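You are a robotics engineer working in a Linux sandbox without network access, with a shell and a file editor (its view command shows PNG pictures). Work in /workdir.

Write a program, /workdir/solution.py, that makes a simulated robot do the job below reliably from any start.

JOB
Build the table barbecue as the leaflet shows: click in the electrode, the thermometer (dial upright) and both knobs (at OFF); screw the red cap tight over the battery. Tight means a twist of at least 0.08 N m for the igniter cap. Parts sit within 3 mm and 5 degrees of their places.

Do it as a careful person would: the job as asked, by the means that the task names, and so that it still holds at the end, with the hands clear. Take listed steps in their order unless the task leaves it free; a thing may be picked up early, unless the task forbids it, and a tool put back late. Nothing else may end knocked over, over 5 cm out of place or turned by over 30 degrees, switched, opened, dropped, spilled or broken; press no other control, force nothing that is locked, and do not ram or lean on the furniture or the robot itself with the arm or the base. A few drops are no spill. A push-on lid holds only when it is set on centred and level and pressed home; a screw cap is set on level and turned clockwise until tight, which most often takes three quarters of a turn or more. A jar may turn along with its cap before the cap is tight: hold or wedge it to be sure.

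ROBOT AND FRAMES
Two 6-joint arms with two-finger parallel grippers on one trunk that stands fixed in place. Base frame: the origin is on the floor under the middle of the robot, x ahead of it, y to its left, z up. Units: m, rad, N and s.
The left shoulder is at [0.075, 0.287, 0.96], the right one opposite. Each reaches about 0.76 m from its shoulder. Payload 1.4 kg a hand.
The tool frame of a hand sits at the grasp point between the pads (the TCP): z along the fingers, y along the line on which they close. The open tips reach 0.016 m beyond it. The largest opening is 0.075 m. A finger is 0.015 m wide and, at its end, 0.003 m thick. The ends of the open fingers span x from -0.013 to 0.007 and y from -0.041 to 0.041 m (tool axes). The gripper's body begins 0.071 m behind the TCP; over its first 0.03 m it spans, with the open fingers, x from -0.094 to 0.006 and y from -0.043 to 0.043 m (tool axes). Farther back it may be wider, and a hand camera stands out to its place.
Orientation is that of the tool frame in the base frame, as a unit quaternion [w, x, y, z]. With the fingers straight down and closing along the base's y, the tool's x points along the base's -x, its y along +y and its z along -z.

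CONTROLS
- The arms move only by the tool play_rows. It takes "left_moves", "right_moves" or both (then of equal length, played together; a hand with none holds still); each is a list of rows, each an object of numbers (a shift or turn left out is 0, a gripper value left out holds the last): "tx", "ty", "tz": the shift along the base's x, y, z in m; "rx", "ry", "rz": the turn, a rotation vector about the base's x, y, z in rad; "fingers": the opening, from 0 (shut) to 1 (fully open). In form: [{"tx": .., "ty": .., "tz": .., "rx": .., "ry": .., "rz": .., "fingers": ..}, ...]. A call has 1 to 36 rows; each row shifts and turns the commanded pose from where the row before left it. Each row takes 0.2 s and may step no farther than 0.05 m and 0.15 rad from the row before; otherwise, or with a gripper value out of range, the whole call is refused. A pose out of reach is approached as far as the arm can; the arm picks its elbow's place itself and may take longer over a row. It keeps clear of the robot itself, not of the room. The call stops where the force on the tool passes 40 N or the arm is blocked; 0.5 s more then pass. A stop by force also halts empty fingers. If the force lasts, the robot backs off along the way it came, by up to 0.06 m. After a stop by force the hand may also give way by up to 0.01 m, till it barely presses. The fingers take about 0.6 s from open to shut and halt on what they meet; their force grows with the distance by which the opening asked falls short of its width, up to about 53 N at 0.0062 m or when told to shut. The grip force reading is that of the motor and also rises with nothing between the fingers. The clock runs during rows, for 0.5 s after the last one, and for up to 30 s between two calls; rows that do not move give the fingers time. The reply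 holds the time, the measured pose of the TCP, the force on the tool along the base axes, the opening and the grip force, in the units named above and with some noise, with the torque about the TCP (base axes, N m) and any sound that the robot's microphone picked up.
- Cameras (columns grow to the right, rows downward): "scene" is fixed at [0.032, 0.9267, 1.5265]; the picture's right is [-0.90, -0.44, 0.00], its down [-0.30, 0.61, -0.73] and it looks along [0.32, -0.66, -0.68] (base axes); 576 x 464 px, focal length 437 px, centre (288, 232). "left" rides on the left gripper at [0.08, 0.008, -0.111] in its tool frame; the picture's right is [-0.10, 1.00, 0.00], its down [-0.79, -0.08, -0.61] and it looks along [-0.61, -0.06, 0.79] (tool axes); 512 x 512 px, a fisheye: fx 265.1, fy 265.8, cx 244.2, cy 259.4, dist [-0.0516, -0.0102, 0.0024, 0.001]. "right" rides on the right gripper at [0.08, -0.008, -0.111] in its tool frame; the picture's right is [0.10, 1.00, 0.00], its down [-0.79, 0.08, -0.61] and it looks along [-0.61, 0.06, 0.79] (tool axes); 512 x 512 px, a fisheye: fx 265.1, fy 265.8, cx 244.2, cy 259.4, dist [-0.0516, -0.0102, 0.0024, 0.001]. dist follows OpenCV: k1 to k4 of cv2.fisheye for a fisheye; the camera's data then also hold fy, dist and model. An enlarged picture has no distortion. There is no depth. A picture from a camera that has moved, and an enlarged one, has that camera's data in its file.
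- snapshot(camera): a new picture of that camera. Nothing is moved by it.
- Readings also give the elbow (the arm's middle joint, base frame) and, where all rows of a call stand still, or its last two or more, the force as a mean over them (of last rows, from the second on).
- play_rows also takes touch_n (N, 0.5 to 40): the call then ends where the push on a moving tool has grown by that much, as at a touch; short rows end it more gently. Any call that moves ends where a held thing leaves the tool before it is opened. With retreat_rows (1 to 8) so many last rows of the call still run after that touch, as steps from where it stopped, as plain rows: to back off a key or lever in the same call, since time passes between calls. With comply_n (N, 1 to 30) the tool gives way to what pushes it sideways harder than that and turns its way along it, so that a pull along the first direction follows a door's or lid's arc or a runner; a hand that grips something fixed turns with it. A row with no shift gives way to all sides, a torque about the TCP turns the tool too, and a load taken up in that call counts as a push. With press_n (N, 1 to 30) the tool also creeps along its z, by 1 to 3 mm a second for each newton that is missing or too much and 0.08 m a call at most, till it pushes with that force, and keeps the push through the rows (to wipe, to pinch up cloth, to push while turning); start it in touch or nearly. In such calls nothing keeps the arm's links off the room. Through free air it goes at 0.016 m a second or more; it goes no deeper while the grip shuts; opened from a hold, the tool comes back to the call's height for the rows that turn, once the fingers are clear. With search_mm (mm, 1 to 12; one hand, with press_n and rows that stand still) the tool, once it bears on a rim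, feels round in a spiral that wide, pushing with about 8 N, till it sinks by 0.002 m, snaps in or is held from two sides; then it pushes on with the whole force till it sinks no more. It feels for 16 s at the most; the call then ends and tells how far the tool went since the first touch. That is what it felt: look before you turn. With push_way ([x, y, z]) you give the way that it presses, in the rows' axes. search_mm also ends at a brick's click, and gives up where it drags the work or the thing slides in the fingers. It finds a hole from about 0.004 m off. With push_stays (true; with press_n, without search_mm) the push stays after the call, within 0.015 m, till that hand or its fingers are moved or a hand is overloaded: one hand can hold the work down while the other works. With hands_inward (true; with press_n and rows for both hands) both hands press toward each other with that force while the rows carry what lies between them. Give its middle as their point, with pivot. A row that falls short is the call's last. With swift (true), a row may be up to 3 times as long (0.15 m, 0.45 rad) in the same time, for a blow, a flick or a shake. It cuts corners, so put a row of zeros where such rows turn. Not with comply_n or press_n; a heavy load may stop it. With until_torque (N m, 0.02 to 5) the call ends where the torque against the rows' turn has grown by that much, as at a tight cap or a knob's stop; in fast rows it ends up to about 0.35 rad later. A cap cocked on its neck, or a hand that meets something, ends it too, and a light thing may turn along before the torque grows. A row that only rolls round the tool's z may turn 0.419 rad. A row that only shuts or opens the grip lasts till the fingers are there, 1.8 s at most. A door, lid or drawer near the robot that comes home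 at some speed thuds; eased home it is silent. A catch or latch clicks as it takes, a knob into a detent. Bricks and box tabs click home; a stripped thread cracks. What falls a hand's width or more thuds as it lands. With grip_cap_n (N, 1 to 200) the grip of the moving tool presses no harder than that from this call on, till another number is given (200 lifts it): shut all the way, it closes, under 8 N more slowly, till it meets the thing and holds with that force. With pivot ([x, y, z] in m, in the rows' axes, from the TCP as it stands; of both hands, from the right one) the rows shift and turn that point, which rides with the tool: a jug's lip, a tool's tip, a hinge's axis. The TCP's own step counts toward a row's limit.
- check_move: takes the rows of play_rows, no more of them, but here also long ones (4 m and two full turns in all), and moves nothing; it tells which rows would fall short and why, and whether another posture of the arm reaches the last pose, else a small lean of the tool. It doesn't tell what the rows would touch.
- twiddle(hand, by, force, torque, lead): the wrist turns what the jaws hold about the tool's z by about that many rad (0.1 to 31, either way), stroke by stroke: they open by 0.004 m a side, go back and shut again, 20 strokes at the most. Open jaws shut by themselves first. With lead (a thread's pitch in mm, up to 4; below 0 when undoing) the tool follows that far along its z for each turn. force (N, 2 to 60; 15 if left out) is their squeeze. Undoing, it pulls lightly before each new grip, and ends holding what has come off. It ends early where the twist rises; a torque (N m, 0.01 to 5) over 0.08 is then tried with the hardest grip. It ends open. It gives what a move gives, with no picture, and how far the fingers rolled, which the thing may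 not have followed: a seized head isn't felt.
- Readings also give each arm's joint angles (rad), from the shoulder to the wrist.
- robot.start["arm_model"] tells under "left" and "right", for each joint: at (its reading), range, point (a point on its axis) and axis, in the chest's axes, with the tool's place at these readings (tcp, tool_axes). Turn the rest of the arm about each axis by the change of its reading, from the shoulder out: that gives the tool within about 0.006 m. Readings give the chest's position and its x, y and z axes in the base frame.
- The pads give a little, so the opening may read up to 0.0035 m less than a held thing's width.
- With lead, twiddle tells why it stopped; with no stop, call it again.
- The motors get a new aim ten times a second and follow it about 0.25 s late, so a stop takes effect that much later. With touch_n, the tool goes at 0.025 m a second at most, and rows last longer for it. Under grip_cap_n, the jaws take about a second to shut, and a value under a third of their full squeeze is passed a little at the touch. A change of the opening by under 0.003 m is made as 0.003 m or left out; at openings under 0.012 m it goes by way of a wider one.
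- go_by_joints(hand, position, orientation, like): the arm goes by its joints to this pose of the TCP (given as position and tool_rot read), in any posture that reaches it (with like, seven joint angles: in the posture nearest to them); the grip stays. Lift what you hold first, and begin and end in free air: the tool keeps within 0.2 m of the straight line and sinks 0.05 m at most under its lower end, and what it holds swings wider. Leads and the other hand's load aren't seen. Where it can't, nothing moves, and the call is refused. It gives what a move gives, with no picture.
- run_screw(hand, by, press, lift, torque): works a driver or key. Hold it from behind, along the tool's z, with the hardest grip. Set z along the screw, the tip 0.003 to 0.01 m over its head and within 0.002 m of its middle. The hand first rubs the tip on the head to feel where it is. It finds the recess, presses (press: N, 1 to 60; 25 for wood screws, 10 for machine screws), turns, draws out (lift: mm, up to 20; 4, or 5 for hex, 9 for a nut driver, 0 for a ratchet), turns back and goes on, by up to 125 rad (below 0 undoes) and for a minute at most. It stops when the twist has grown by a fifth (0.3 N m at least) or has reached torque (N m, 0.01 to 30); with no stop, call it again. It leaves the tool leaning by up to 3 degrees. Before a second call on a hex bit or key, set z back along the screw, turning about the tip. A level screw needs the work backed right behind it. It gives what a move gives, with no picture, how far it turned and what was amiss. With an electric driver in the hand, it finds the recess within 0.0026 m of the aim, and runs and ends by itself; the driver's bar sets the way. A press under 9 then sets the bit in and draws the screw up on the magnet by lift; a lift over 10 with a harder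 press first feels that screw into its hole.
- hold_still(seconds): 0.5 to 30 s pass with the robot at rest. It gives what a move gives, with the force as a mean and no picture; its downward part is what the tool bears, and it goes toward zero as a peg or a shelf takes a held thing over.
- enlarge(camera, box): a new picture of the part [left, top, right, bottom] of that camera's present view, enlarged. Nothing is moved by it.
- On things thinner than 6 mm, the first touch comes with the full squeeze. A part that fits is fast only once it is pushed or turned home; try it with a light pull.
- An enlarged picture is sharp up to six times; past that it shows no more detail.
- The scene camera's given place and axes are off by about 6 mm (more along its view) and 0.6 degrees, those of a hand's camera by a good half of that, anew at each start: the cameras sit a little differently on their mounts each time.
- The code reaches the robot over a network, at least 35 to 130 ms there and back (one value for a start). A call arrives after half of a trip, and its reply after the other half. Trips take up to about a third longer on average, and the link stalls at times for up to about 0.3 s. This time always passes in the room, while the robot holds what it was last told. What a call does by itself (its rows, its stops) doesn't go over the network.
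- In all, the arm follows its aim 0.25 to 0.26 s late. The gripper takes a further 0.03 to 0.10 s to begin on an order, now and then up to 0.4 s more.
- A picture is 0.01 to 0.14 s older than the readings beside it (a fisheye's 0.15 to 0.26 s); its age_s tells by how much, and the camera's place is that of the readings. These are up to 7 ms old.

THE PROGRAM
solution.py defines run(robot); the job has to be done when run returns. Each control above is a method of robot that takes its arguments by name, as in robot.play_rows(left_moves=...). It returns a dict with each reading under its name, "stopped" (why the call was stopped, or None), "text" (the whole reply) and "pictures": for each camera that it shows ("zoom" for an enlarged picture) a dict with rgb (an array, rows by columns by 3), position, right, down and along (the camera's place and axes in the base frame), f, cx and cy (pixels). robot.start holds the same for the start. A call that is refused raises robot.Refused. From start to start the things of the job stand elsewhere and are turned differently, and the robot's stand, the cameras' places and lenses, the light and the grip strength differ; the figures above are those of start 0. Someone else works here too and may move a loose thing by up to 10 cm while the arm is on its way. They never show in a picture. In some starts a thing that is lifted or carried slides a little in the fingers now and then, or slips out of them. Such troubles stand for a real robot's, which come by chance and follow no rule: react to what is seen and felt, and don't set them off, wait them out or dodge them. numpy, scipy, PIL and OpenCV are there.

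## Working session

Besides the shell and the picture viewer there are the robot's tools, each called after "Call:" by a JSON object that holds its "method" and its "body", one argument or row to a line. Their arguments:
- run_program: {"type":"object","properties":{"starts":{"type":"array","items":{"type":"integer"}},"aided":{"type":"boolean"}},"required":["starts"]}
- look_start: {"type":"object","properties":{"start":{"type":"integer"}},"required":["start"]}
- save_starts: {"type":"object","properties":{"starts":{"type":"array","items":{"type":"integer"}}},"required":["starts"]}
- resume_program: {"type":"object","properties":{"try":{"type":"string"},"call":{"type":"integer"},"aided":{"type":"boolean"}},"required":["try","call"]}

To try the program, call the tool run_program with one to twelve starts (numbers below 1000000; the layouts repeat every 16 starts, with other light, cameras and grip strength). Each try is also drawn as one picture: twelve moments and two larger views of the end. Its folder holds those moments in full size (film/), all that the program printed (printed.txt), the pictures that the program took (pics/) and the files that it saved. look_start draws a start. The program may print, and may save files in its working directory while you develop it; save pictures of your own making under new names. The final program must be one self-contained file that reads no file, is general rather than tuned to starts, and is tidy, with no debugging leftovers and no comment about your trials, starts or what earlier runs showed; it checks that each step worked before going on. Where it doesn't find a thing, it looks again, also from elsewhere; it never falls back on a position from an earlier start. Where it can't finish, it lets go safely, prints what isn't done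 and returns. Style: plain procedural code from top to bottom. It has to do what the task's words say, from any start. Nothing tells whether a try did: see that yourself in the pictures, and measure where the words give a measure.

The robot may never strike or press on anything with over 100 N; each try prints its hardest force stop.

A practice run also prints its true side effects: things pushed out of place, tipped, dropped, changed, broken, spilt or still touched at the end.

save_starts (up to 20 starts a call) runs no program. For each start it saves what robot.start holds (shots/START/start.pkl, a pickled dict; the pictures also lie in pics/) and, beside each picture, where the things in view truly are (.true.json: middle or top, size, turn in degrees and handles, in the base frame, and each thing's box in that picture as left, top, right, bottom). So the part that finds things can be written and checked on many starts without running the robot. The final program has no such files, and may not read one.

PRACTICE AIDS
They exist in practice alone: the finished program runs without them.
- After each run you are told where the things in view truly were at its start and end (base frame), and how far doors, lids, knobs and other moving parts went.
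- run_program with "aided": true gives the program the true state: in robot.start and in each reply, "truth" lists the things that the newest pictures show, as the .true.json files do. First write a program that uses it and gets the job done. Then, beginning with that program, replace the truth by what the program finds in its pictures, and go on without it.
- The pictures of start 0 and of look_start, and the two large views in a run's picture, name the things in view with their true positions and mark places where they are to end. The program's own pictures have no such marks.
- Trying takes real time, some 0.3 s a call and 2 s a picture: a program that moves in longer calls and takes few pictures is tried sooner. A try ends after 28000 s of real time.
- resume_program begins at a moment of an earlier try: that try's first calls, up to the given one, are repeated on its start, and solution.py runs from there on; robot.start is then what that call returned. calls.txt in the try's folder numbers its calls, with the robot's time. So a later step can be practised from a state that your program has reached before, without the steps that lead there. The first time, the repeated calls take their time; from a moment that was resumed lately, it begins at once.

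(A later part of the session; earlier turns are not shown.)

```bash
cd /workdir; cat src/i_find.py
```

```text
# ---------------------------------------------------------------- finding things by their colours

# how each paint differs from the table in lightness, two tints and busyness: the mean, then the spread
LOOKS = {"table": (0, 0, 0, -4.2, 0.22, 0.025, 0.035, 0.8), "green": (-0.4, -0.38, 0, -3.7, 0.35, 0.12, 0.08, 1),
         "grey": (-0.35, -0.03, 0.1, -3.5, 0.35, 0.03, 0.04, 0.9), "steel": (0.05, 0.04, -0.05, -2.6, 0.38, 0.08, 0.16, 0.8),
         "brass": (-0.6, 0.45, -1.4, -2.6, 0.3, 0.15, 0.45, 0.8), "black": (-0.7, -0.03, 0.08, -2.3, 0.3, 0.08, 0.07, 0.8),
         "iron": (-0.55, 0, 0.03, -2.2, 0.3, 0.03, 0.035, 0.55), "shade": (-0.7, 0, 0.03, -2.2, 0.35, 0.03, 0.04, 0.6),
         "white": (0.25, 0.04, -0.04, -2.3, 0.2, 0.035, 0.06, 0.6),
         "red": (-0.4, 1.4, -0.75, -3, 0.35, 0.45, 0.3, 0.9), "blue": (-0.6, -0.3, 0.65, -2.2, 0.35, 0.22, 0.4, 0.6),
         "brown": (-0.55, 0.2, -0.38, -3.1, 0.25, 0.08, 0.13, 0.9), "wood": (-0.3, 0.34, -0.42, -3.4, 0.25, 0.08, 0.1, 0.8),
         "beech": (-0.25, 0.42, -0.8, -3.6, 0.35, 0.1, 0.18, 0.9), "hand": (-0.8, 0.03, 0, -4, 0.3, 0.04, 0.07, 0.7),
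         "lime": (-0.3, -0.7, -0.25, -2.1, 0.35, 0.3, 0.2, 0.6), "paper": (0.2, 0.02, -0.05, -3, 0.3, 0.06, 0.08, 1)}
STOCK = {"firebox": 1, "hood": 1, "grate": 2, "tent": 3, "rack": 1, "burner": 2, "cup": 1, "thermometer": 1, "knob": 2,
         "cap": 1, "battery": 1, "electrode": 1}
MERITS = {"stand": 0.42, "firebox": 0.7, "hood": 0.75, "rack": 0.6, "cup": 0.55, "thermometer": 0.6}
VIEWS = [("left", -0.26, 0, 0), ("left", -0.24, -0.03, -0.9), ("left", -0.38, -0.12, -0.4), ("left", -0.38, 0.28, 0),
         ("left", -0.19, 0.3, 0), ("right", -0.26, -0.05, 0.3), ("right", -0.38, -0.22, 0), ("right", -0.19, -0.27, 0),
         ("right", -0.38, -0.4, 0), ("right", -0.14, -0.4, 0)]
# the tone in which the marks of a round thing stand out, and dots (mm) where it is higher (1) or lower (-1) than about them
MARKS = {"knob": (0, [(x, y, 23.7, 1 if abs(x) < 2 else -1) for x in (-3, -1, 1, 3) for y in range(4, 13)]),
         "thermometer": (1, [(*rot_z(-2.4) @ (r, 0, 36), 1) for r in range(4, 14)]
                         + [(*rot_z(a) @ (15, 0, 36), -1) for a in np.linspace(0.82, 1.46, 10)])}
LOST = {}
LOSSES = collections.Counter()
FALLEN = set()
CELL = 0.003
TABLE_MESH = solid([block(-218, -10, 278, 490, -20, 0, "table")])
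IN_RACK = 0.006
OVERHEAD = ((0.01, 0.01, 1), (0.7, 0, 1), (-0.7, 0, 1), (0, 0.7, 1), (0, -0.7, 1))
ON_TABLE = doubt(4, 1, 0.2, 3)
ASKEW = doubt(3, 3, 4, 4)
WANDERS = {"firebox": doubt(1.5, 0, 0, 0.7), "stand": doubt(1.5, 0, 0, 0.7), "thermometer": doubt(4, 2, 3, 3)}


def note_table_tone(lens, points):
    """Judges the tones of the bare table from these points of it, some of which may lie under things not yet found."""
    camera = lens["hand"] + " camera"
    pixels = project(lens, carry(inverse(where(camera)), points))
    pixels = pixels[sample(in_the_open(lens).astype(np.uint8), pixels[None])[0] * in_picture(lens, pixels) > 0]
    if len(pixels) > 150:
        found = sample(picture_tones(lens), pixels[None, ::1 + len(pixels) // 500])[0]
        odds = likelihoods(found[None] - found[:, None], ("table", "grey", "green"))
        plain = found[norm(found[:, 1:] - found[np.log(odds.sum(0) + 10).sum(1).argmax(), 1:]) < 0.04]
        NODES[camera]["tone"] = np.r_[np.percentile(plain[:, 0], 65), np.median(plain[:, 1:], 0)]


def likelihoods(marks, paints):
    looks = np.array([LOOKS[name] for name in paints], np.float32).reshape(-1, 2, 4)[..., :marks.shape[-1]]
    return np.array([(1 + np.square((marks - mean) / spread).sum(-1) / 6) ** -5 / spread.prod() for mean, spread in looks])


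def paint_odds(lens):
    """For each paint, how much each pixel speaks for it (up to 1) or against it (down to -1)."""
    if "odds" not in lens:
        marks = picture_tones(lens) - NODES[lens["hand"] + " camera"]["tone"].astype(np.float32)
        if "box" not in lens:
            slope = np.hypot(*np.gradient(marks[..., 0]))
            marks = np.dstack([marks, np.log(cv2.GaussianBlur(slope, (0, 0), 1.5) + 0.004)])
        likely = likelihoods(marks, PAINTS)
        lens["odds"] = np.clip(np.log(likely / (likely.mean(0) + 0.3 * likely[0])) / 2 + 0.3, -1, 1)
        lens["odds"][PAINT_NUMBER["steel"]] *= 0.4
    return lens["odds"]


def in_the_open(lens, *apart):
    """Marks the pixels that no known thing covers."""
    height, width = lens["rgb"].shape[:2]
    covered = np.zeros((height, width), np.uint8)
    for mesh, T in in_the_way(*apart):
        corners = carry(inverse(where(lens["hand"] + " camera")) @ T, mesh["points"])[mesh["faces"]]
        rims = np.concatenate([np.linspace(corners[:, k], corners[:, (k + 1) % 4], 5, False, axis=1) for k in range(4)], 1)
        for rim in project(lens, rims[(corners[..., 2] > 0.005).all(1)]):
            cv2.fillPoly(covered, [np.clip(rim, -3000, 3000).astype(np.int32)], 1)
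    pixels = np.stack(np.meshgrid(np.arange(width), np.arange(height)), -1)
    return in_picture(lens, pixels) & (cv2.dilate(covered, np.ones((7, 7), np.uint8)) == 0)


def unexplained(lens):
    """The distance of what is known to be in each pixel, the odds of each paint beyond those of the paint that is
    known to be there, and where the known things have no edge. Nothing is sought in front of the floor."""
    C, (height, width) = where(lens["hand"] + " camera"), lens["rgb"].shape[:2]
    directions = rays(lens, np.stack(np.meshgrid(np.arange(1, width, 2), np.arange(1, height, 2)), -1))
    bodies = [(mesh, inverse(C) @ T) for mesh, T in in_the_way() + [(TABLE_MESH, where("stand"))]]
    hits = [first_hits(rows.reshape(-1, 3), bodies)[:3] for rows in np.array_split(directions, 16)]
    depth, paint, normal = (np.concatenate(parts).reshape(*directions.shape[:2], -1) for parts in zip(*hits))
    marks = np.dstack([normal, paint, np.log(depth) * 10]).astype(np.float32)
    edges = (cv2.dilate(marks, np.ones((5, 5))) - cv2.erode(marks, np.ones((5, 5)))).max(2) > 0.8
    depth, paint, plain = (v.repeat(2, 0).repeat(2, 1) for v in (depth[..., 0], paint[..., 0], ~edges))
    odds = paint_odds(lens)
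    odds = np.maximum(odds - np.take_along_axis(odds, paint[None], 0).clip(0), -1)
    return depth.astype(np.float32), np.where(depth < 2, odds, odds.clip(max=0)), plain & (depth < 2)


def size_of(kind_name):
    return norm(np.ptp(KINDS[kind_name]["mesh"]["points"], axis=0))


def is_round(kind_name):
    return KINDS[kind_name]["turns"] == ROUND or kind_name == "knob"


@functools.cache
def poses_on_table(kind_name, fallen):
    """The thermometer may also stand on its stem, on the table or in the rack; what has fallen may lie any way up."""
    facts = KINDS[kind_name]
    if not fallen:
        return list(facts["rests"]) + [np.eye(4), shift(0, 0, IN_RACK)] * (kind_name == "thermometer")
    rolls = range(0 if is_round(kind_name) or facts["turns"] == 2 else -150, 181, 30)
    turns = [rot_x(pitch * DEG) @ rot_y(roll * DEG) for roll in rolls for pitch in (0, -25, 25, -50, 50)
             if not (is_round(kind_name) and pitch or kind_name in ("grate", "hood") and abs(roll) > 60)]
    spans = [facts["mesh"]["points"] @ R.T for R in turns]
    return [pose(R, -span.min(0) - np.ptp(span, axis=0) * (0.5, 0.5, 0)) for R, span in zip(turns, spans)]


@functools.cache
def surface_dots(kind_name, fallen, rest, eyes):
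    """Dots with their paints on what shows of a thing from these places; dots with their directions on its edges."""
    mesh, T = KINDS[kind_name]["mesh"], poses_on_table(kind_name, fallen)[rest]
    points = carry(T, mesh["points"])
    pick, dots, paints = np.random.default_rng(0), [], []
    for eye in np.array(eyes):
        directions = unit(pick.uniform(points.min(0), points.max(0), (600 // len(eyes), 3)) - eye)
        depth, paint, _, body = first_hits(directions, [(mesh, shift(*-eye) @ T)])
        dots.append((eye + directions * depth[:, None])[body == 0])
        paints.append(paint[body == 0])
    dots, paints = np.vstack(dots), np.concatenate(paints)
    count = int(np.clip(np.ptp(points, axis=0).max() * 1000, 40, 70 if fallen else 120))
    some = pick.permutation(len(dots))[:count]
    above = pose(rot_x(np.pi), eyes[0])
    edges = edge_points(dict(f=2000, cx=9000, cy=9000, rgb=np.empty((18000, 18000, 0))), mesh, inverse(above) @ T, [], 2)
    few = slice(0, None, 1 + len(edges["P"]) // count)
    return dots[some], paints[some], carry(above, edges["P"][few]), -np.arctan2(*edges["across"][few].T[::-1])


def likely_poses(kind_name, lens, area, yaws, news=None):
    """For the three places among these level points that look most like a kind of thing, how much they do so and its
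    likeliest poses there. What has fallen is sought among the known things, by the news in the picture."""
    facts, C, fallen = KINDS[kind_name], where(lens["hand"] + " camera"), news is not None
    size = size_of(kind_name)
    cell = max(CELL, size / (40 if fallen else 70))
    rim = 2 + int(norm(carry(np.array(poses_on_table(kind_name, fallen)), facts["mesh"]["points"])[..., :2]).max() / cell)
    xs, ys = (np.arange(area[:, k].min() - rim * cell, area[:, k].max() + (rim + 1) * cell, cell) for k in (0, 1))
    plane = np.stack(np.meshgrid(xs, ys, area[:1, 2], indexing="ij"), -1)[:, :, 0]
    if fallen:
        depth, odds, plain = news
    else:
        bare = in_the_open(lens, {"firebox": "stand", "hood": "stand", "thermometer": "rack"}.get(kind_name))
        if kind_name == "stand":
            bare &= cv2.blur(paint_odds(lens)[PAINT_NUMBER["green"]], (21, 21)) < 0.3
        depth, odds, plain = bare * np.float32(9), paint_odds(lens), np.ones_like(bare)
    down, right = np.gradient(picture_tones(lens), axis=(0, 1)) * plain[..., None]
    slopes = cv2.GaussianBlur(np.dstack([(right * right).sum(2), (right * down).sum(2), (down * down).sum(2)]), (0, 0),
                              0.5 * cell * lens["f"] / norm(C[:3, 3] - area.mean(0)))

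    @functools.cache
    def level_view(level):
        """Where a level of the space over the table is in the picture, whether it shows, and how its edges run."""
        X = carry(inverse(C), plane + 2 * cell * level * UP)
        pixels = project(lens, X)
        shows = in_picture(lens, pixels) & (sample(depth, pixels) > (norm(X) - 0.02 if fallen else 4.5))
        shows &= within_table(plane) > -0.01 if things("stand") else True
        x, y = map(unit, np.gradient(pixels, axis=(0, 1)))
        M = sample(slopes, pixels)[..., [[0, 1], [1, 2]]]
        xx, xy, yy = (np.einsum("...i,...ij,...j", a, M, b) for a, b in ((x, x), (x, y), (y, y)))
        return pixels, shows.astype(np.float32), (shows * (xx - yy + 2j * xy) / (xx + yy + 0.0004)).astype(np.complex64)

    @functools.cache
    def layer(level, paint):
        return sample(odds[paint], level_view(level)[0]) * level_view(level)[1]

    def mean_over(dots, yaw, values):
        cells = np.rint(dots @ rot_z(yaw).T / (cell, cell, 2 * cell)).astype(int) + (rim, rim, 0)
        return sum(values(n, k, np.s_[i:i + len(xs) - 2 * rim, j:j + len(ys) - 2 * rim])
                   for n, (i, j, k) in enumerate(cells.tolist())) / len(dots)

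    eyes = (tuple(C[:3, 3] - area.mean(0)),) if kind_name == "stand" else OVERHEAD
    poses, maps = [], []
    for rest, T in enumerate(poses_on_table(kind_name, fallen)):
        dots, paints, edges, across = surface_dots(kind_name, fallen, rest, eyes)
        repeats = (ROUND if is_round(kind_name) else facts["turns"]) if abs(T[2, 2]) > 0.99 else 1
        for yaw in yaws[:len(yaws) // repeats]:
            twice = np.exp(-2j * (across + yaw)).astype(np.complex64)
            colour = mean_over(dots, yaw, lambda n, k, part: layer(k, paints[n])[part])
            lines = mean_over(edges, yaw, lambda n, k, part: level_view(k)[2][part] * twice[n]).real
            shown = mean_over(dots[::4], yaw, lambda n, k, part: level_view(k)[1][part])
            poses.append(spin(yaw) @ T)
            maps.append((colour + lines) / (1 + np.maximum(shown, 0.5) * 3) * 2)
    maps, poses, plane, found = np.array(maps), np.array(poses), plane[rim:-rim, rim:-rim], []
    maps[:, cKDTree(area).query(plane)[0] > 0.015] = -1
    for _ in range(3):
        top = maps.max()
        near = norm(plane - plane[np.unravel_index(maps.argmax(), maps.shape)[1:]]) < max(0.025, size / 3)
        local, group = maps[:, near], []
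        while len(group) < 5 and local.max() > max(0.4 * top, 0.15):
            k, place = np.unravel_index(local.argmax(), local.shape)
            group.append(shift(*plane[near][place]) @ poses[k])
            local[(poses[:, :3, :3] * poses[k, :3, :3]).sum((1, 2)) > 1 + 2 * np.cos(0.6)] = -1
        found += [(top, group)] * bool(group)
        maps[:, near] = -1
    return found


def colour_match(name, lens, T):
    """How well a thing at this pose suits the picture's colours, how bare the table is about it, and what share shows."""
    C, others = outlook(name, lens)
    back, mesh = inverse(C), kind_of(name)["mesh"]
    outline = project(lens, carry(back @ T, mesh["points"]))
    margin = 0.009 * lens["f"] / norm((back @ T)[:3, 3])
    pixels = np.stack(np.meshgrid(*np.linspace(outline.min(0) - margin, outline.max(0) + margin, 60).T), -1).reshape(-1, 2)
    directions = rays(lens, pixels)
    depth, paint, _, body = first_hits(directions, [(mesh, back @ T)])
    shows = in_picture(lens, pixels)
    shows &= first_hits(directions, [(m, back @ S) for m, S in others])[0] > depth - 2 * MM
    own = shows & (body == 0)
    if own.sum() < 20:
        return -1.0, -1.0, 0.0
    away = cKDTree(pixels[body == 0]).query(pixels)[0]
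    ring = shows & (away > 0.4 * margin) & (away < margin)
    column, row = pixels[shows].astype(int).T
    odds = np.zeros(len(pixels))
    odds[shows] = paint_odds(lens)[paint[shows], row, column]
    return (np.average(odds[own], weights=np.bincount(paint[own])[paint[own]] ** -0.6), odds[ring].sum() / (ring.sum() + 10),
            own.sum() / (body == 0).sum())


def turn_to_marks(name, lens, T):
    """The turn about its axis that brings a round thing to where its marks are seen; None if they do not show."""
    tone, dots = MARKS[NODES[name]["kind"]]
    dots, signs = np.array(dots)[:, :3] * MM, np.array(dots)[:, 3]
    T = inverse(where(lens["hand"] + " camera")) @ T
    eye = carry(inverse(T), np.zeros(3)) - dots.mean(0)
    turns = np.array([spin(a) for a in np.arange(360) * DEG])
    blurred = cv2.GaussianBlur(picture_tones(lens)[..., tone], (0, 0), 0.4 * MM * lens["f"] / norm(eye))
    match = sample(blurred, project(lens, carry(T @ turns, dots))) @ signs / len(signs)
    REPORT_MARKS(name, lens, unit(eye)[2], match)
    return turns[match.argmax()] if unit(eye)[2] > 0.2 and match.max() - np.median(match) > 0.08 else None


def weigh_pose(name, kind_name, lens, guess, T):
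    """Enters a thing on the table at a guessed pose, on trial, and fits it to the picture from T; the merit tells how
    much it looks like it."""
    camera = lens["hand"] + " camera"
    leaning = 3.0 if kind_name == "thermometer" else 0.05
    set_node(name, "table", inverse(where("table")) @ guess, doubt(40, 0.3 + leaning / 4, leaning, 30), kind=kind_name,
             wander=WANDERS.get(kind_name, ON_TABLE), seat=None)
    slant = np.diag([0, 0, 1, 1, 1, 0]) @ lever(T[:3, 3] - where("table")[:3, 3]) @ spread_against("table", camera)
    spread = np.c_[slant, doubt(2 + 12 * size_of(kind_name), 0.5 + leaning / 4, leaning, 4), mesh_error(name, camera)]
    spread = root_of(spread @ spread.T)
    result = sight(name, lens, T, spread, 12 if norm(slant[3]) > DEG else 3, 0.62)
    turn = turn_to_marks(name, lens, result["T"]) if kind_name in MARKS and "box" in lens else None
    if turn is not None:
        T = result["T"] @ turn
        NODES[name]["T"] = NODES[name]["T"] @ turn
        result = sight(name, lens, T, 0.5 * spread + np.outer(np.r_[0, 0, 0, T[:3, 2]], np.r_[0, 0, 0, T[:3, 2]]) * 2 * DEG, 1)
    colour, bare, shown = colour_match(name, lens, result["T"])
    return dict(result, colour=colour, bare=bare, shown=shown, guess=guess, entered=NODES[name]["T"],
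                merit=(result["score"] + 0.4 * colour + 0.3 * min(bare, 0))
                * (shown > np.interp(size_of(kind_name), (0.15, 0.25), (0.8, 0.55))))


def forget(name):
    NODES[name].pop("kind", None)
    NODES[name]["parent"] = "table"


def lose(name, fallen=False):
    """Gives up what was known of a thing, but for the place about which to look for it. What is lost again and again
    may lie any way up."""
    LOST[name] = middle_of(name) * (1, 1, 0) + (table_height() + 0.02) * UP
    LOSSES[name] += 1
    if fallen or LOSSES[name] > 1 and name != "rack":
        FALLEN.add(name)
    forget(name)


def forget_overlaps(name):
    """A cup or a thermometer that seems to reach into a thing that has just been found was a glint on it."""
    for faint in {"cup", "thermometer"} & set(things()) - {name} if name != "rack" else ():
        dots = carry(where(faint), kind_of(faint)["shell"]["dots"])
        if NODES[faint]["parent"] == "table" and clearance(dots, [(kind_of(name)["shell"], where(name))]) < -4 * MM:
            forget(faint)


def find_one(name, kind_name, lens, places):
    """Enters a thing at the first of these places where it bears a closer look."""
    camera = lens["hand"] + " camera"
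    for guesses in places:
        results = sorted((weigh_pose(name, kind_name, lens, T, T) for T in guesses), key=lambda result: -result["merit"])
        best = results[0]
        REPORT(name, lens, best)
        if best["merit"] > 0.48 and kind_name not in ("stand", "firebox", "hood"):
            view = picture(lens["hand"], carry(best["T"], kind_of(name)["mesh"]["points"]))
            best = max((weigh_pose(name, kind_name, view, result["guess"], result["T"]) for result in results
                        if result["merit"] > best["merit"] - 0.3), key=lambda result: result["merit"])
            REPORT(name, view, best)
        if best["merit"] > MERITS.get(kind_name, 0.65) and best["score"] > np.interp(best["colour"], (0.3, 0.5), (0.48, 0.4)):
            NODES[name]["T"] = best["entered"]
            take_fit(name, camera, best, mesh_error(name, camera))
            forget_overlaps(name)
            return True
        forget(name)
    return False


def find_in(lens, kind_name, area, yaws=np.arange(0, 360, 10) * DEG):
    """Enters the things of one kind that are missing and show in this picture."""
    for name in names_of(kind_name):
        if name not in things():
            places = [group for _, group in likely_poses(kind_name, lens, area, yaws)]
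            if kind_name == "thermometer" and things("rack") and share_in_view("rack", lens) > 0.3:
                places.insert(0, [where("rack") @ shift(0, y, IN_RACK) for y in (-0.03, 0.03)])
            if not find_one(name, kind_name, lens, places):
                return


def names_of(kind_name):
    count = STOCK.get(kind_name, 1)
    return [kind_name] if count == 1 else [f"{kind_name} {k + 1}" for k in range(count)]


def missing():
    return [name for kind_name in STOCK for name in names_of(kind_name) if name not in things()]


def table_points():
    grid = np.stack(np.meshgrid(*np.linspace(TABLETOP[0, :2], TABLETOP[-1, :2], 80).T, [0]), -1).reshape(-1, 3)
    return carry(where("stand"), grid)


def find_stand():
    """The leaflet's stand marks the table's place, and with it the wall's and the cupboard's."""
    ahead = np.stack(np.meshgrid(np.linspace(0.25, 1, 75), np.linspace(-0.3, 0.7, 50), [table_height()]), -1).reshape(-1, 3)
    for hand in HANDS[::-1]:
        travel(hand, PARKED[hand], False)
        lens = dict(RIG["robot"].snapshot(camera="scene")["pictures"]["scene"], hand="scene")
        set_node("scene camera", None, camera_pose(lens), doubt(7, 7, 0.6, 0.6))
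        note_table_tone(lens, ahead[ahead[:, 0] < 0.6])
        if "tone" in NODES["scene camera"]:
            find_in(lens, "stand", ahead[ahead[:, 0] > 0.45], np.arange(-15, 16, 5) * DEG)
        if things("stand"):
            return loosen("stand", doubt(12, 0, 0, 0.5))
    raise Trouble("the table is not to be seen")


def table_in_view(hand):
    points = table_points()
    return points[unit(points - where(hand + " camera")[:3, 3]) @ where(hand)[:3, :3] @ GAZE > 0.72]


def find_firebox_anew(lens):
    """What is known of the firebox is given up only if it is clearly seen elsewhere."""
    node, cov = dict(NODES["firebox"]), BELIEF["cov"].copy()
    forget("firebox")
    find_in(lens, "firebox", table_in_view(lens["hand"]))
    if not things("firebox"):
        NODES["firebox"], BELIEF["cov"] = node, cov


def check_places(lens, *apart):
    """A loose thing that should be in plain view but is not in its place is lost."""
    hand = lens["hand"]
    for name in things(*STOCK) * calibrated(hand):
        offset = carry(inverse(where(hand + " camera")), middle_of(name))
        if NODES[name]["parent"] != "table" or name in apart or LOSSES[name] > 2 or norm(offset) > 0.36 or unit(offset)[2] < 0.68:
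            continue
        if share_in_view(name, lens) > 0.6 and observe(name, lens, tries=3) is False and not look_closely(name, hand):
            lose(name)


def look_about(hand):
    """Takes a wide picture and checks what is known against it."""
    lens = picture(hand)
    if take_bearings(lens) is False and calibrated(hand):
        find_firebox_anew(lens)
    check_places(lens, "firebox")
    if calibrated(hand):
        observe("stand", lens, least=0.55)
    return lens


def scan(hand):
    """Looks about and searches the middle of the picture for what is missing."""
    lens, camera = look_about(hand), hand + " camera"
    if not load_of(hand):
        find_own_fingers(hand, lens)
    note_table_tone(lens, table_points())
    for kind_name in STOCK:
        points = table_in_view(hand)
        if len(points) and "tone" in NODES[camera] and (kind_name == "firebox" or calibrated(hand)):
            find_in(lens, kind_name, points)


def scan_from(hand, point, turn):
    try:
        travel(hand, view_of(hand, point, turn))
    except Trouble:
        return
    scan(hand)


def survey(rounds, wanted):
    """Looks over the table from a set of places, turned anew in each round, till the things wanted are found."""
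    for extra in rounds:
        for hand, x, y, turn in VIEWS:
            if extra and not set(missing()) & set(wanted):
                return
            scan_from(hand, carry(where("stand"), np.array([x - extra / 20, y, 0.03])), turn + extra)
```

```bash
cd /workdir; cat src/h_sight.py src/l_turn.py; cat dev/rt.py | head -150; cat dev/h_drop.py dev/ed.py
```

```text
# ---------------------------------------------------------------- looking at things that are known

KNOCKED = doubt(7, 0, 0, 2)
GAZE = np.array([-0.17, 0, 0.985])
PLATE_MESH = solid([block(30, 0, 125, 430, 780, 840, "hand")])
LINK_MESH = solid([block(0, 0, 36, 36, -30, 290, "hand")])


def picture(hand, around=None):
    """A new picture of a hand's camera, enlarged about these points if any are given."""
    camera = hand + " camera"
    pixels = project(ARMS[hand]["lens"], carry(inverse(where(camera)), around if around is not None else np.zeros((1, 3))))
    middle, half = (pixels.max(0) + pixels.min(0)) / 2, max(np.ptp(pixels, axis=0).max() / 2 + 10, 45)
    if around is None or half > 150:
        lens = RIG["robot"].snapshot(camera=hand)["pictures"][hand]
    else:
        box = np.r_[np.clip(middle - half, 0, 472), np.clip(middle + half, 40, 512)]
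        lens = RIG["robot"].enlarge(camera=hand, box=[int(v) for v in box])["pictures"]["zoom"] | {"box": box}
    return dict(lens, hand=hand, q=ARMS[hand]["q"], gap=ARMS[hand]["gap"])


def in_the_way(*apart):
    """The meshes that may hide something, with their poses."""
    meshes = [(kind_of(name)["mesh"], where(name)) for name in things() if name not in apart] + [(PLATE_MESH, np.eye(4))]
    for hand in HANDS:
        q = true_joints(hand)
        joints, swing = arm_chain(hand, q)[0], rot_z(SIDE[hand] * q[0])
        meshes += [(hand_at(ARMS[hand]["gap"])["mesh"], where(hand)), (LINK_MESH, pose(swing @ rot_y(q[1]), joints[1])),
                   (LINK_MESH, pose(swing @ rot_y(q[1] + q[2]), joints[2]) @ shift(-0.06, 0, 0))]
    return meshes


def outlook(name, lens):
    """Where a picture was taken from and what may hide a thing in it; for a picture that was kept, as it was then."""
    return lens.get("outlook") or (where(lens["hand"] + " camera"), in_the_way(name))


def mesh_error(name, camera):
    """A mesh that is a little too large or too small is seen at a wrong distance."""
    return np.c_[doubt(0.15, 0.15, 0.15, 0.15), np.r_[0.012 * (middle_of(name) - where(camera)[:3, 3]), 0, 0, 0]]


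def sight(name, lens, T, spread, tries, enough=0.58):
    """Fits a thing to a picture, from this pose and then from others about it, without changing the belief."""
    (C, others), facts = outlook(name, lens), kind_of(name)

    def better(result):
        return result if result["score"] > best["score"] + 0.005 and result["count"] > 0.6 * first["count"] else best

    best = first = fit(lens, C, facts["mesh"], T, spread, others)
    if tries == 1 or first["count"] < 40:
        return best
    for step in np.random.default_rng(0).standard_normal((tries - 1, 6)) @ spread.T:
        if best["score"] < enough:
            best = better(fit(lens, C, facts["mesh"], nudge(T, step), spread * 0.7, others))
    for _ in range(3):
        before = best
        for echo in facts["echoes"]:
            best = better(fit(lens, C, facts["mesh"], best["T"] @ echo, spread * 0.3, others, 2))
        if best is before:
            break
    return best


def wanderings(name, boldness, score):
    """The ways in which a thing may have moved unnoticed, each with the gain in score and the number of edge points
    that it takes to show it. A held thing swings between the pads more readily than it slides; the firebox stays
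    where it is unless it is knocked."""
    wander = NODES[name]["wander"] * boldness
    if holder_of(name):
        return [(1.5 * wander[:, 4:5], 0.05, 50), (wander, 0.11, 100 * (kind_of(name)["shell"]["high"][1] > 0.03))]
    knocked = [(KNOCKED, 0.1, 150)] if name == "firebox" and score < 0.58 else []
    return [(wander, 0.06 if NODES[name]["seat"] is None else 0.1, 0)] + knocked


def sunk(name, T):
    """Whether a seated thing at this pose would reach down into what it sits on."""
    node = NODES[name]
    return node["seat"] is not None and carry(inverse(where(node["parent"]) @ node["seat"]) @ T,
                                              kind_of(name)["mesh"]["points"])[:, 2].min() < -1.8 * MM


def observe(name, lens, boldness=1.0, tries=5, least=0.45):
    """Corrects the belief by a thing in a picture; None if too little of it is in view, else whether it was there.

    Only a clearly better fit shows that the thing has wandered; then what was known of its pose is given up."""
    camera, turn = lens["hand"] + " camera", both(where(NODES[name]["parent"])[:3, :3])
    known, error = spread_against(name, camera), mesh_error(name, camera)
    cov = known @ known.T + error @ error.T
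    result, wandered = sight(name, lens, where(name), root_of(cov), 1), None
    if result["count"] < 40:
        return None
    for wander, gain, count in wanderings(name, boldness, result["score"]) if result["score"] < 0.66 or tries > 9 else ():
        wide = sight(name, lens, where(name), root_of(cov + turn @ wander @ wander.T @ turn.T), tries, 0.58 if tries < 10 else 1)
        step = step_to(where(name), wide["T"])
        far = step @ wide["info"] @ np.linalg.solve(np.eye(6) + cov @ wide["info"], step) > 20
        if wide["score"] > result["score"] + (gain if far else 0.01) and wide["count"] > 0.6 * result["count"]:
            if not far or wide["count"] > count and (wide["score"] > result["score"] + 0.2 or not sunk(name, wide["T"])):
                result, wandered = wide, wander if far else None
    if result["score"] < least * (0.8 if name == "hood" else 1):
        return False
    if wandered is not None:
        loosen(name, wandered)
    take_fit(name, camera, result, error)
    return True


def share_in_view(name, lens, meshes=None):
    """How much of a thing is in the picture and not behind these meshes, or else behind anything."""
    back, dots = inverse(where(lens["hand"] + " camera")), kind_of(name)["shell"]["dots"]
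    X = carry(back @ where(name), dots[::1 + len(dots) // 60])
    depth = first_hits(unit(X), [(mesh, back @ T) for mesh, T in meshes or in_the_way(name)])[0]
    return np.mean(in_picture(lens, project(lens, X)) & (X[:, 2] > 0) & (depth > norm(X) - 5 * MM))


def take_bearings(lens):
    """Corrects the belief by the firebox; where that is not seen in its place, the arm's calibration is doubted.

    Tells whether it was there, or None if too little of it shows."""
    hand, camera = lens["hand"], lens["hand"] + " camera"
    share = share_in_view("firebox", lens) if things("firebox") else 0
    if share < 0.15:
        return None
    if calibrated(hand):
        seen = observe("firebox", lens)
        if seen or share < 0.35:
            return seen or None
    kept, places = BELIEF["cov"].copy(), ARMS[hand]["places"][ZEROS]
    BELIEF["cov"][places, places] += (0.3 * ZERO_ERROR) ** 2
    loosen(camera, doubt(1, 1, 0.2, 0.2))
    if observe("firebox", lens, tries=16, least=0.5):
        return True
    BELIEF["cov"] = kept
    return False if share > 0.35 else None


def calibrated(hand):
    return bool(norm(spread_against("table", hand + " camera")[3:5]).max() < DEG)


def corners_of(name):
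    body = kind_of(name)["shell"]
    return carry(where(name), np.stack(np.meshgrid(*zip(body["low"], body["high"])), -1).reshape(-1, 3))


def find_own_fingers(hand, lens):
    camera = hand + " camera"
    result = fit(lens, where(camera), solid(finger_pieces(ARMS[hand]["gap"])), where(hand),
                 spread_against(hand, camera), [(solid(WRIST_PIECES[:2]), where(hand))], 5)
    if result["score"] > 0.45:
        take_fit(hand, camera, result, doubt(0.3, 0.3, 0.3, 0.3))
    return result["score"]


def view_of(hand, point, turn=0.0, distances=(0.3, 0.26, 0.22, 0.34)):
    """A free pose of the tool from which its camera sees this point, as nearly from above as may be."""
    bodies = obstacles() + [(SLAB, raised(where("table"), 0.11))]
    heading = np.arctan2(*(point - arm_base(hand))[1::-1]) + turn
    for pitch, distance in itertools.product(np.arange(0, 1, 0.1), distances):
        R = pointing(heading, pitch)
        T = pose(R, point - R @ (ARMS[hand]["mount"][:3, 3] + distance * GAZE))
        q = joints_for(hand, T)
        if arm_room(hand, q) > 0.12 and clearance(arm_dots(hand, [q]), bodies, 0.04)[0] > 0.03:
            return T
    raise Trouble("no view of it")


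# ---------------------------------------------------------------- turning what stands in its seat

THREAD = 2 * MM
TIGHT = 0.13


def orbit(name, tool, angles):
    """The poses of a tool when it has gone round the upright axis of a thing by these angles."""
    point = where(name)[:3, 3]
    return np.array([shift(*point) @ spin(a) @ shift(*-point) @ tool for a in angles])


def free_turn(name, hand, tool, wanted):
    """How much of a turn round the thing the arm has room for, starting from this pose."""
    angles = np.linspace(0, wanted, 2 + int(abs(wanted) / 0.05))
    tools = orbit(name, tool, angles)
    q = joints_for(hand, tools)
    dots = hand_at(ARMS[hand]["gap"] + 0.004)["shell"]["dots"]
    reach = np.minimum(arm_room(hand, q) / 0.07, arm_room(hand, joints_for(hand, raised(tools, 0.035))) / 0.03)
    room = np.minimum(reach, clearance(carry(tools, dots), obstacles(name)) / 0.002)
    fine = (room >= min(room[0], 1)) & (clearance(forearm_points(hand, np.nan_to_num(q)), room_bodies()) > 0.01)
    return angles[max(np.argmin(np.r_[fine, False]) - 1, 0)]


def go_round(name, hand, angle, sink=0.0, pace=0.7):
    shares = np.linspace(0, 1, 2 + int(abs(angle) / 0.03))
    tools = orbit(name, where(hand), angle * shares)
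    tools[:, 2, 3] -= sink * shares
    if drive(hand, joints_for(hand, tools), pace, 2):
        raise Trouble("the hand was stopped while it turned")


def reach_back(name, hand, grip, angle):
    """Opens, goes back round the thing and lines up on it again; grip is the tool's pose in the thing's frame."""
    set_fingers(hand, NODES[name]["width"] + 0.012)
    go_round(name, hand, free_turn(name, hand, where(hand), angle))
    for _ in range(2):
        observe(host_of(name), picture(hand))
        aim = where(name) @ grip
        aim = orbit(name, aim, [yaw_of(where(hand) @ inverse(aim))])[0]
        if home_in(hand, aim, inverse(grip)[None, :3, 3], MM, 2 * DEG, 9 * DEG, 3):
            break


def screw_tight(name, seat):
    """Turns the cap clockwise, stroke by stroke, till it resists with more than the twist that the leaflet asks for."""
    hand, arm = holder_of(name), ARMS[holder_of(name)]
    grip = pose(pointing(0), (0, 0, 0.024))
    set_node(name, "firebox", raised(seat, 0.003), doubt(0.3, 1, 0.5, 0), wander=doubt(0.3, 1, 0.5, 0))
    readings = []
    for stroke in range(36):
        room = -free_turn(name, hand, where(hand), -2.1 if stroke else -1.05)
        steps = int(np.ceil(room / 0.45))
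        for step in range(steps):
            go_round(name, hand, -room / steps, THREAD * room / steps / (2 * np.pi))
            readings.append(arm["torque"][2])
            if len(readings) > 6 and np.median(readings[-3:]) > np.percentile(readings, 30) + TIGHT:
                return
        reach_back(name, hand, grip, 2.1)
        set_fingers(hand, 0, 30)
        if abs(arm["gap"] - NODES[name]["width"]) > 4 * MM:
            raise Trouble("the fingers missed it")
    raise Trouble("it does not get tight")


def turn_wanted(name, seat):
    """How far the thermometer has to be turned; the cap always goes on clockwise."""
    return -2.0 if name == "cap" else -yaw_of(inverse(where(host_of(name)) @ seat) @ where(name))


def plan_turn(name, seat):
    """The grip on a round part in its seat from which it can be turned farthest the way it has to go."""
    facts, wanted = kind_of(name), turn_wanted(name, seat)
    standing = spin(yaw_of(inverse(where(host_of(name)) @ seat) @ where(name)))
    costs = seat_stop(name, seat @ standing, facts["tools"], facts["widths"], obstacles(name))["costs"]
    steps = np.arange(2 + int(abs(wanted) / (2 * np.pi) * ROUND))
    worst = np.maximum.accumulate([np.roll(costs, -k if wanted > 0 else k, 2) for k in steps])
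    short = steps[-1] - steps
    total = (worst + (facts["costs"] + facts["shunned"])[..., None]).T + 0.5 * short + REGRIP * (short > 0) + 30 * (steps == 0)
    start, way, side, _ = np.unravel_index(total.argmin(), total.shape)
    return dict(hand=HANDS[side], tool=spin(2 * np.pi * start / ROUND) @ facts["tools"][way], point=facts["points"][way],
                width=facts["widths"][way], way=way, cost=total.min())


def set_upright(name, seat):
    """Turns the thermometer in its grommet as far as this grip allows, and tells whether its dial came upright."""
    hand = holder_of(name)
    for turn in range(7):
        if not find_marks(name, hand):
            raise Trouble("its dial is not to be seen")
        wanted = turn_wanted(name, seat)
        room = free_turn(name, hand, where(hand), wanted)
        if abs(wanted) >= 1.5 * DEG and abs(room) >= min(0.5 * abs(wanted), 0.1):
            go_round(name, hand, room)
        elif tilt_of(where(name)) > 3 * DEG and turn < 4:
            square_up(name, seat)
        else:
            break
    return abs(turn_wanted(name, seat)) < 2.5 * DEG


import glob,pickle,time,sys,json,traceback,os
for _f in sorted(glob.glob('/workdir/src/[a-z]_*.py')): exec(compile(open(_f).read(),_f,'exec'))
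exec(open('/workdir/dev/truth.py').read())
np.set_printoptions(precision=1,suppress=True,linewidth=170)
DEV=dict(calls=0,t=0,truth={},depth=0,pic=0,t0=time.time(),seat=None)
def log(*a):
    with open('log.txt','a') as f: print(f"{DEV['calls']:4d} {DEV['t']:5.0f}"+' '*DEV['depth'],*a,file=f)
def fmt(s): return ' '.join(f'{v:.1f}' for v in s[:3]/MM)+' |'+' '.join(f'{v:.1f}' for v in s[3:]/DEG)
class Proxy:
    def __init__(s,r): s.r=r;s.start=r.start;s.Refused=r.Refused
    def __getattr__(s,n):
        def f(**k):
            if n=='play_rows' and DEV.get('drop'):
                h,at=DEV['drop'];rows=k.get(h+'_moves')
                if not load_of(h) or 'press_n' in k: DEV['drop']=None
                elif rows and DEV['t']+.2*len(rows)>at:
                    DEV['drop']=None;i=max(int((at-DEV['t'])/.2),0);rows=[dict(r) for r in (rows+[{}]*3)[:i+3]];rows[i]['fingers']=min((ARMS[h]['gap']+.009)/WIDEST,1)
                    log('INJECT',load_of(h),'held at',middle_of(load_of(h))/MM);f(**{h+'_moves':rows});rep=f(**{h+'_moves':[{'fingers':0},{},{}]});return dict(rep,stopped='the thing left the tool')
            rep=getattr(s.r,n)(**k);DEV['calls']+=1;DEV['t']=rep.get('time_s',DEV['t']);DEV['last']=rep
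            if rep.get('truth'): DEV['truth']=rep['truth']
            DEV.setdefault('rec',[]).append((DEV['calls'],n,k,{a:b for a,b in rep.items() if a not in('pictures','truth')}))
            if n not in('snapshot','enlarge'):
                h=k.get('hand') or ('left' if 'left_moves' in k else 'right');ex={a:b for a,b in k.items() if 'moves' not in a}
                odd={a:b for a,b in rep.items() if not a.startswith(('left_','right_','chest','stops so','stopped in','hardest')) and 'joints allow' not in a and a not in('text','pictures','time_s','truth') and b}
                DEV['odd']={a:str(b)[:70] for a,b in odd.items() if a!='stopped'};odd={a:str(b)[:90] for a,b in odd.items()}
                if not DEV.get('quiet'): log('.',n[:4],h[0],len(k.get(h+'_moves',[])),ex or '',np.array(rep[h+'_position'])*1000,'F',np.round(rep.get(h+'_mean force',rep[h+'_force']),1),'g',rep[h+'_finger_gap'],odd or '')
            return rep
        return f
def traced(name,show=lambda *a,**k:'',after=None):
    g=globals();f=g[name]
    def w(*a,**k):
        log(name.upper(),show(*a,**k));DEV['depth']+=1
        try:
            r=f(*a,**k)
            if after: after(r,*a,**k)
            return r
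        except Trouble as e: log('TROUBLE',name,e);raise
        finally: DEV['depth']-=1
    g[name]=w
_picture=picture
def flush_picture():
    l=DEV.pop('lens',None)
    if l is None: return
    os.makedirs('ov',exist_ok=True);C=l['C']
    im=l['rgb'].copy();sc=1.5 if 'dist' in l else 1.0
    im=cv2.resize(im,None,fx=sc,fy=sc,interpolation=cv2.INTER_CUBIC)
    for u,col in l['marks']:
        u=(u*sc).astype(int);im[u[:,1],u[:,0]]=col
    if 'dist' in l: im=im[30:560,40:710]
    cv2.imwrite(f"ov/{l['n']:04d}.png",im[...,::-1])
    pickle.dump(l['state'],open(f"ov/{l['n']:04d}.pkl",'wb'))
def state(): return pickle.dumps(dict(NODES=NODES,LOST=LOST,FALLEN=FALLEN,ARMS={h:{k:(v if k!='lens' else {a:b for a,b in v.items() if a not in('rgb','tones')}) for k,v in a.items()} for h,a in ARMS.items()},BELIEF=BELIEF,RIG={k:v for k,v in RIG.items() if k not in('robot','views')}))
def picture(hand,around=None):
    flush_picture();l=_picture(hand,around);l['n']=DEV['calls']
    DEV['lens']=dict(l,C=where(hand+' camera'),marks=[],state=(dict(l,truth=DEV['truth']),state()));return l
_sight=sight
def sight(*a,**k):
    DEV['fit']=r=_sight(*a,**k);return r
_observe=observe
def observe(name,lens,*a,**k):
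    cam=lens['hand']+' camera';before=inverse(where(cam))@where(name);r=_observe(name,lens,*a,**k);f=DEV['fit'];C=where(cam)
    if r is not None:
        log('see',name,lens.get('n'),'W' if 'dist' in lens else 'Z',r,f"{f['score']:.2f} {f['count']}",fmt(step_to(C@before,where(name))))
        if DEV.get('lens',{}).get('n')==lens.get('n'):
            B=inverse(C);e=edge_points(lens,kind_of(name)['mesh'],B@where(name),[(m,B@S) for m,S in in_the_way(name)],3)
            DEV['lens']['marks'].append((e['pixel'],(255,0,0) if not r else (255,255,0) if name in('firebox',) else (255,0,255)))
    return r
def true_rel(name,host):
    T={}
    for n in(name,host):
        c=[t for t in DEV['truth'] if truth_kind(t)==NODES[n]['kind']]
        if not c: return None
        T[n]=min((truth_pose(t) for t in c),key=lambda A:norm(A[:3,3]-(inverse(where('table'))@where(n))[:3,3]))
    return inverse(T[host])@T[name]
def tell(name,seat):
    T=true_rel(name,host_of(name))
    log('SEAT',name,'believed',fmt(seat_error(name,seat)),' true','' if T is None else f"{(T[:3,3]-seat[:3,3])/MM} tilt {tilt_of(T)/DEG:.0f} yaw {wrap(yaw_of(T)-yaw_of(seat))/DEG:.0f}")
def save(tag):
    log('friction',*[ARMS[h]['friction']/DEG*10 for h in HANDS]);flush_picture();os.makedirs('st',exist_ok=True);open(f"st/{DEV['calls']}.pkl",'wb').write(state());log('SAVE',tag,f"real {time.time()-DEV['t0']:.0f}")
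def restore(path):
    d=pickle.load(open(path,'rb'))
    RIG['surveyed']=True
    for k,v in d.items(): globals()[k].update(v)
    for n in things(): NODES[n].setdefault('seat',None);NODES[n].setdefault('astray',False)
    for a in ARMS.values(): a.setdefault('flank',np.zeros(6));a.setdefault('lag',np.zeros(6))
    DEV['calls']=int(os.path.basename(path)[:-4])
traced('travel',lambda h,T,*a,**k:f'{h} {np.round(T[:3,3]*1000)} tilt {180-tilt_of(T)/DEG:.0f}')
traced('take',lambda n,p:f"{n} {p['hand']} cost {p['cost']:.1f}",lambda r,n,p:r and (log('held',fmt(step_to(inverse(p['tool']),NODES[n]['T']))),save('took '+n)))
traced('set_down',lambda n,h,s:f'{n} {h} {s[:3,3]*1000}',lambda r,n,*a:save('down '+n))
traced('feed_in',lambda n,r:n+f' roll {tilt_of(r)/DEG:.0f}')
traced('make_fast',lambda n,s,r:n,lambda r,n,s,_:(tell(n,s),save('put '+n)))
def REPORT_MARKS(n,l,c,m): log('marks',n,l.get('n'),f'facing {c:.2f} peak {m.max()-np.median(m):.2f} at {wrap(m.argmax()*DEG)/DEG:.0f}')
for _n in('push_aside','set_upright','screw_tight','press_home','find_marks','check_seated','lose','search','back_off','recover','find_firebox_anew','reach_back','find_fallen','plan_fetch','square_up','check_layer'): traced(_n,lambda a,*b,**k:a if isinstance(a,(str,list)) else '')
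_print=print
def print(*a,**k):
    if 'file' in k: return _print(*a,**k)
    _print(*a,**k);log('PRINT',*a)
    if sys.exc_info()[0] and not isinstance(sys.exc_info()[1],Trouble): log('CRASH',traceback.format_exc());_print('CRASH',traceback.format_exc()[-300:])
_assemble=assemble
def assemble():
    log('FOUND',*['%s %.0f/%.0f;'%((n,)+truth_error(NODES[n]['kind'],where(n))) for n in things() if n!='stand' and NODES[n]['parent']=='table'],'stand',(where('stand')[:2,3]-ROOM[layout()]-np.array([.0124,.0064]))/MM,'MISSING',missing())
    for h in HANDS: log(h,ARMS[h]['errors'][:9]/DEG,fmt(step_to(ARMS[h]['mount'],NODES[h+' camera']['T'])))
    pickle.dump(DEV.get('cands'),open('cands.pkl','wb'));save('survey');_assemble()
whole=run
_las=look_at_seat
def look_at_seat(n,s,*a,**k): r=_las(n,s,*a,**k);tell(n,s);return r
traced('let_go',lambda n,*a:n)
def _wrap_aim(name):
    f=globals()[name]
    def w(hand,aim,points,*a,**k):
        old=DEV.get('aim');DEV['aim']=aim;c=DEV['calls'];b=offset_to(hand,aim,points);DEV['depth']+=2
        try: r=f(hand,aim,points,*a,**k)
        finally: DEV['depth']-=2;DEV['aim']=old
        log(name,DEV['calls']-c,'calls',-b/MM,'->',-offset_to(hand,aim,points)/MM,'rot',step_to(aim,where(hand))[3:]/DEG);return r
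    globals()[name]=w
_wrap_aim('home_in');_wrap_aim('lower')
_shove=shove
def shove(hand,points,move,wrist=(0,0,0)):
    q0=DEV.get('quiet');DEV['quiet']=True;p=carry(where(hand),points).mean(0);_shove(hand,points,move,wrist);DEV['quiet']=q0;aim=DEV.get('aim')
    log('>',move/MM,*(['w',np.array(wrist)/DEG] if any(wrist) else []),'did',(carry(where(hand),points).mean(0)-p)/MM,*(['at',-offset_to(hand,aim,points)/MM] if aim is not None else []),'F',ARMS[hand]['force'],DEV['odd'] or '')
def aided_start(robot,s):
    begin_belief(robot.start);enter_truth(all_truth(s),s,2)
    for h in HANDS: log('fingers',h,find_own_fingers(h,dict(ARMS[h]['lens'],hand=h)))
    for i,(h,x,y,turn) in enumerate([('left',-.24,0,0),('left',-.37,-.13,-.4),('left',-.36,.28,0),('left',-.22,-.02,-.9),('right',-.25,-.05,.3),('right',-.36,-.2,0),('right',-.17,-.26,0)]):
        travel(h,view_of(h,carry(where('stand'),np.array([x,y,.03])),turn));l=picture(h)
        observe('firebox',l,1,16 if i in(0,4) else 5)
        for k in('grate','hood','cap','knob','cup','tent'):
            for n in things(k): observe(n,l)
        log('fingers',h,find_own_fingers(h,l))
    for h in HANDS: log(h,ARMS[h]['errors'][:9]/DEG,fmt(step_to(ARMS[h]['mount'],NODES[h+' camera']['T'])))
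    save('survey')
def dev_run(robot,job):
    RIG['robot']=Proxy(robot);describe_kinds()
    try: job(RIG['robot'])
    except Exception: log(traceback.format_exc());print(traceback.format_exc()[-60:])
    finally: flush_picture();pickle.dump(DEV.get('rec'),open('rec.pkl','wb'))
def layout(): return int(os.getcwd().split('start')[-1].split('_')[0])%16
def restore_ov(run,n):
    l,st=pickle.load(open(glob.glob(f'/workdir/runs/{run}*')[0]+f'/ov/{n:04d}.pkl','rb'))
    for k,v in pickle.loads(st).items(): globals()[k].update(v)
    DEV['calls']=n

def REPORT_FALLEN(n,b,views,pool):
    k=n.split()[0];log('fallen',n,f"m {b['merit']:.2f} r {b['rank']:.2f} pool {len(pool)} at",mid_of(k,b['T'])/MM,f"tilt {tilt_of(b['T'])/DEG:.0f}",'true',[(t['centre'],t.get('tilt')) for t in DEV['truth'] if truth_kind(t)==k])
    os.makedirs('ov',exist_ok=True);ims=[]
    for v in views:
        l=sharpest(n,b['T'],v);e=edge_points(l,KINDS[k]['mesh'],inverse(l['outlook'][0])@b['T'],[],3);im=l['rgb'].copy();u=e['pixel'].astype(int);im[u[:,1],u[:,0]]=(255,0,255);ims.append(cv2.resize(im,(400,400),interpolation=cv2.INTER_AREA))
    cv2.imwrite(f"ov/fallen{DEV['calls']}.png",np.hstack(ims)[...,::-1])
    pickle.dump((n,[[{a:c for a,c in l.items() if a not in('odds','tones')} for l in v] for v in views],[(r,[v is o for v in views].index(True)) for r,o in pool],state(),DEV['truth']),open(f"ov/fallen{DEV['calls']}.pkl",'wb'))
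def mid_of(k,T): return carry(T,(KINDS[k]['shell']['low']+KINDS[k]['shell']['high'])/2)
exec(open('/workdir/dev/rt.py').read())
def run(robot):
    DEV.update(quiet=True,p=dict(all=.1),most=2);dev_run(robot,whole)
def sub(f,a,b):
    f='/workdir/'+(f if '.' in f else 'src/'+f+'.py');s=open(f).read();assert s.count(a)==1,(f,a,s.count(a));open(f,'w').write(s.replace(a,b))
def redef(f,name,text):
    """replace a top-level def by new text"""
    import re
    f='/workdir/'+(f if '.' in f else 'src/'+f+'.py');s=open(f).read();m=re.search(r'^def '+name+r'\(.*?(?=^\S|\Z)',s,re.S|re.M);assert m,name
    tail='\n\n\n' if m.end()<len(s) else '\n\n\n'
    open(f,'w').write(s[:m.start()]+(text.strip('\n')+tail if text.strip() else '')+s[m.end():])
```

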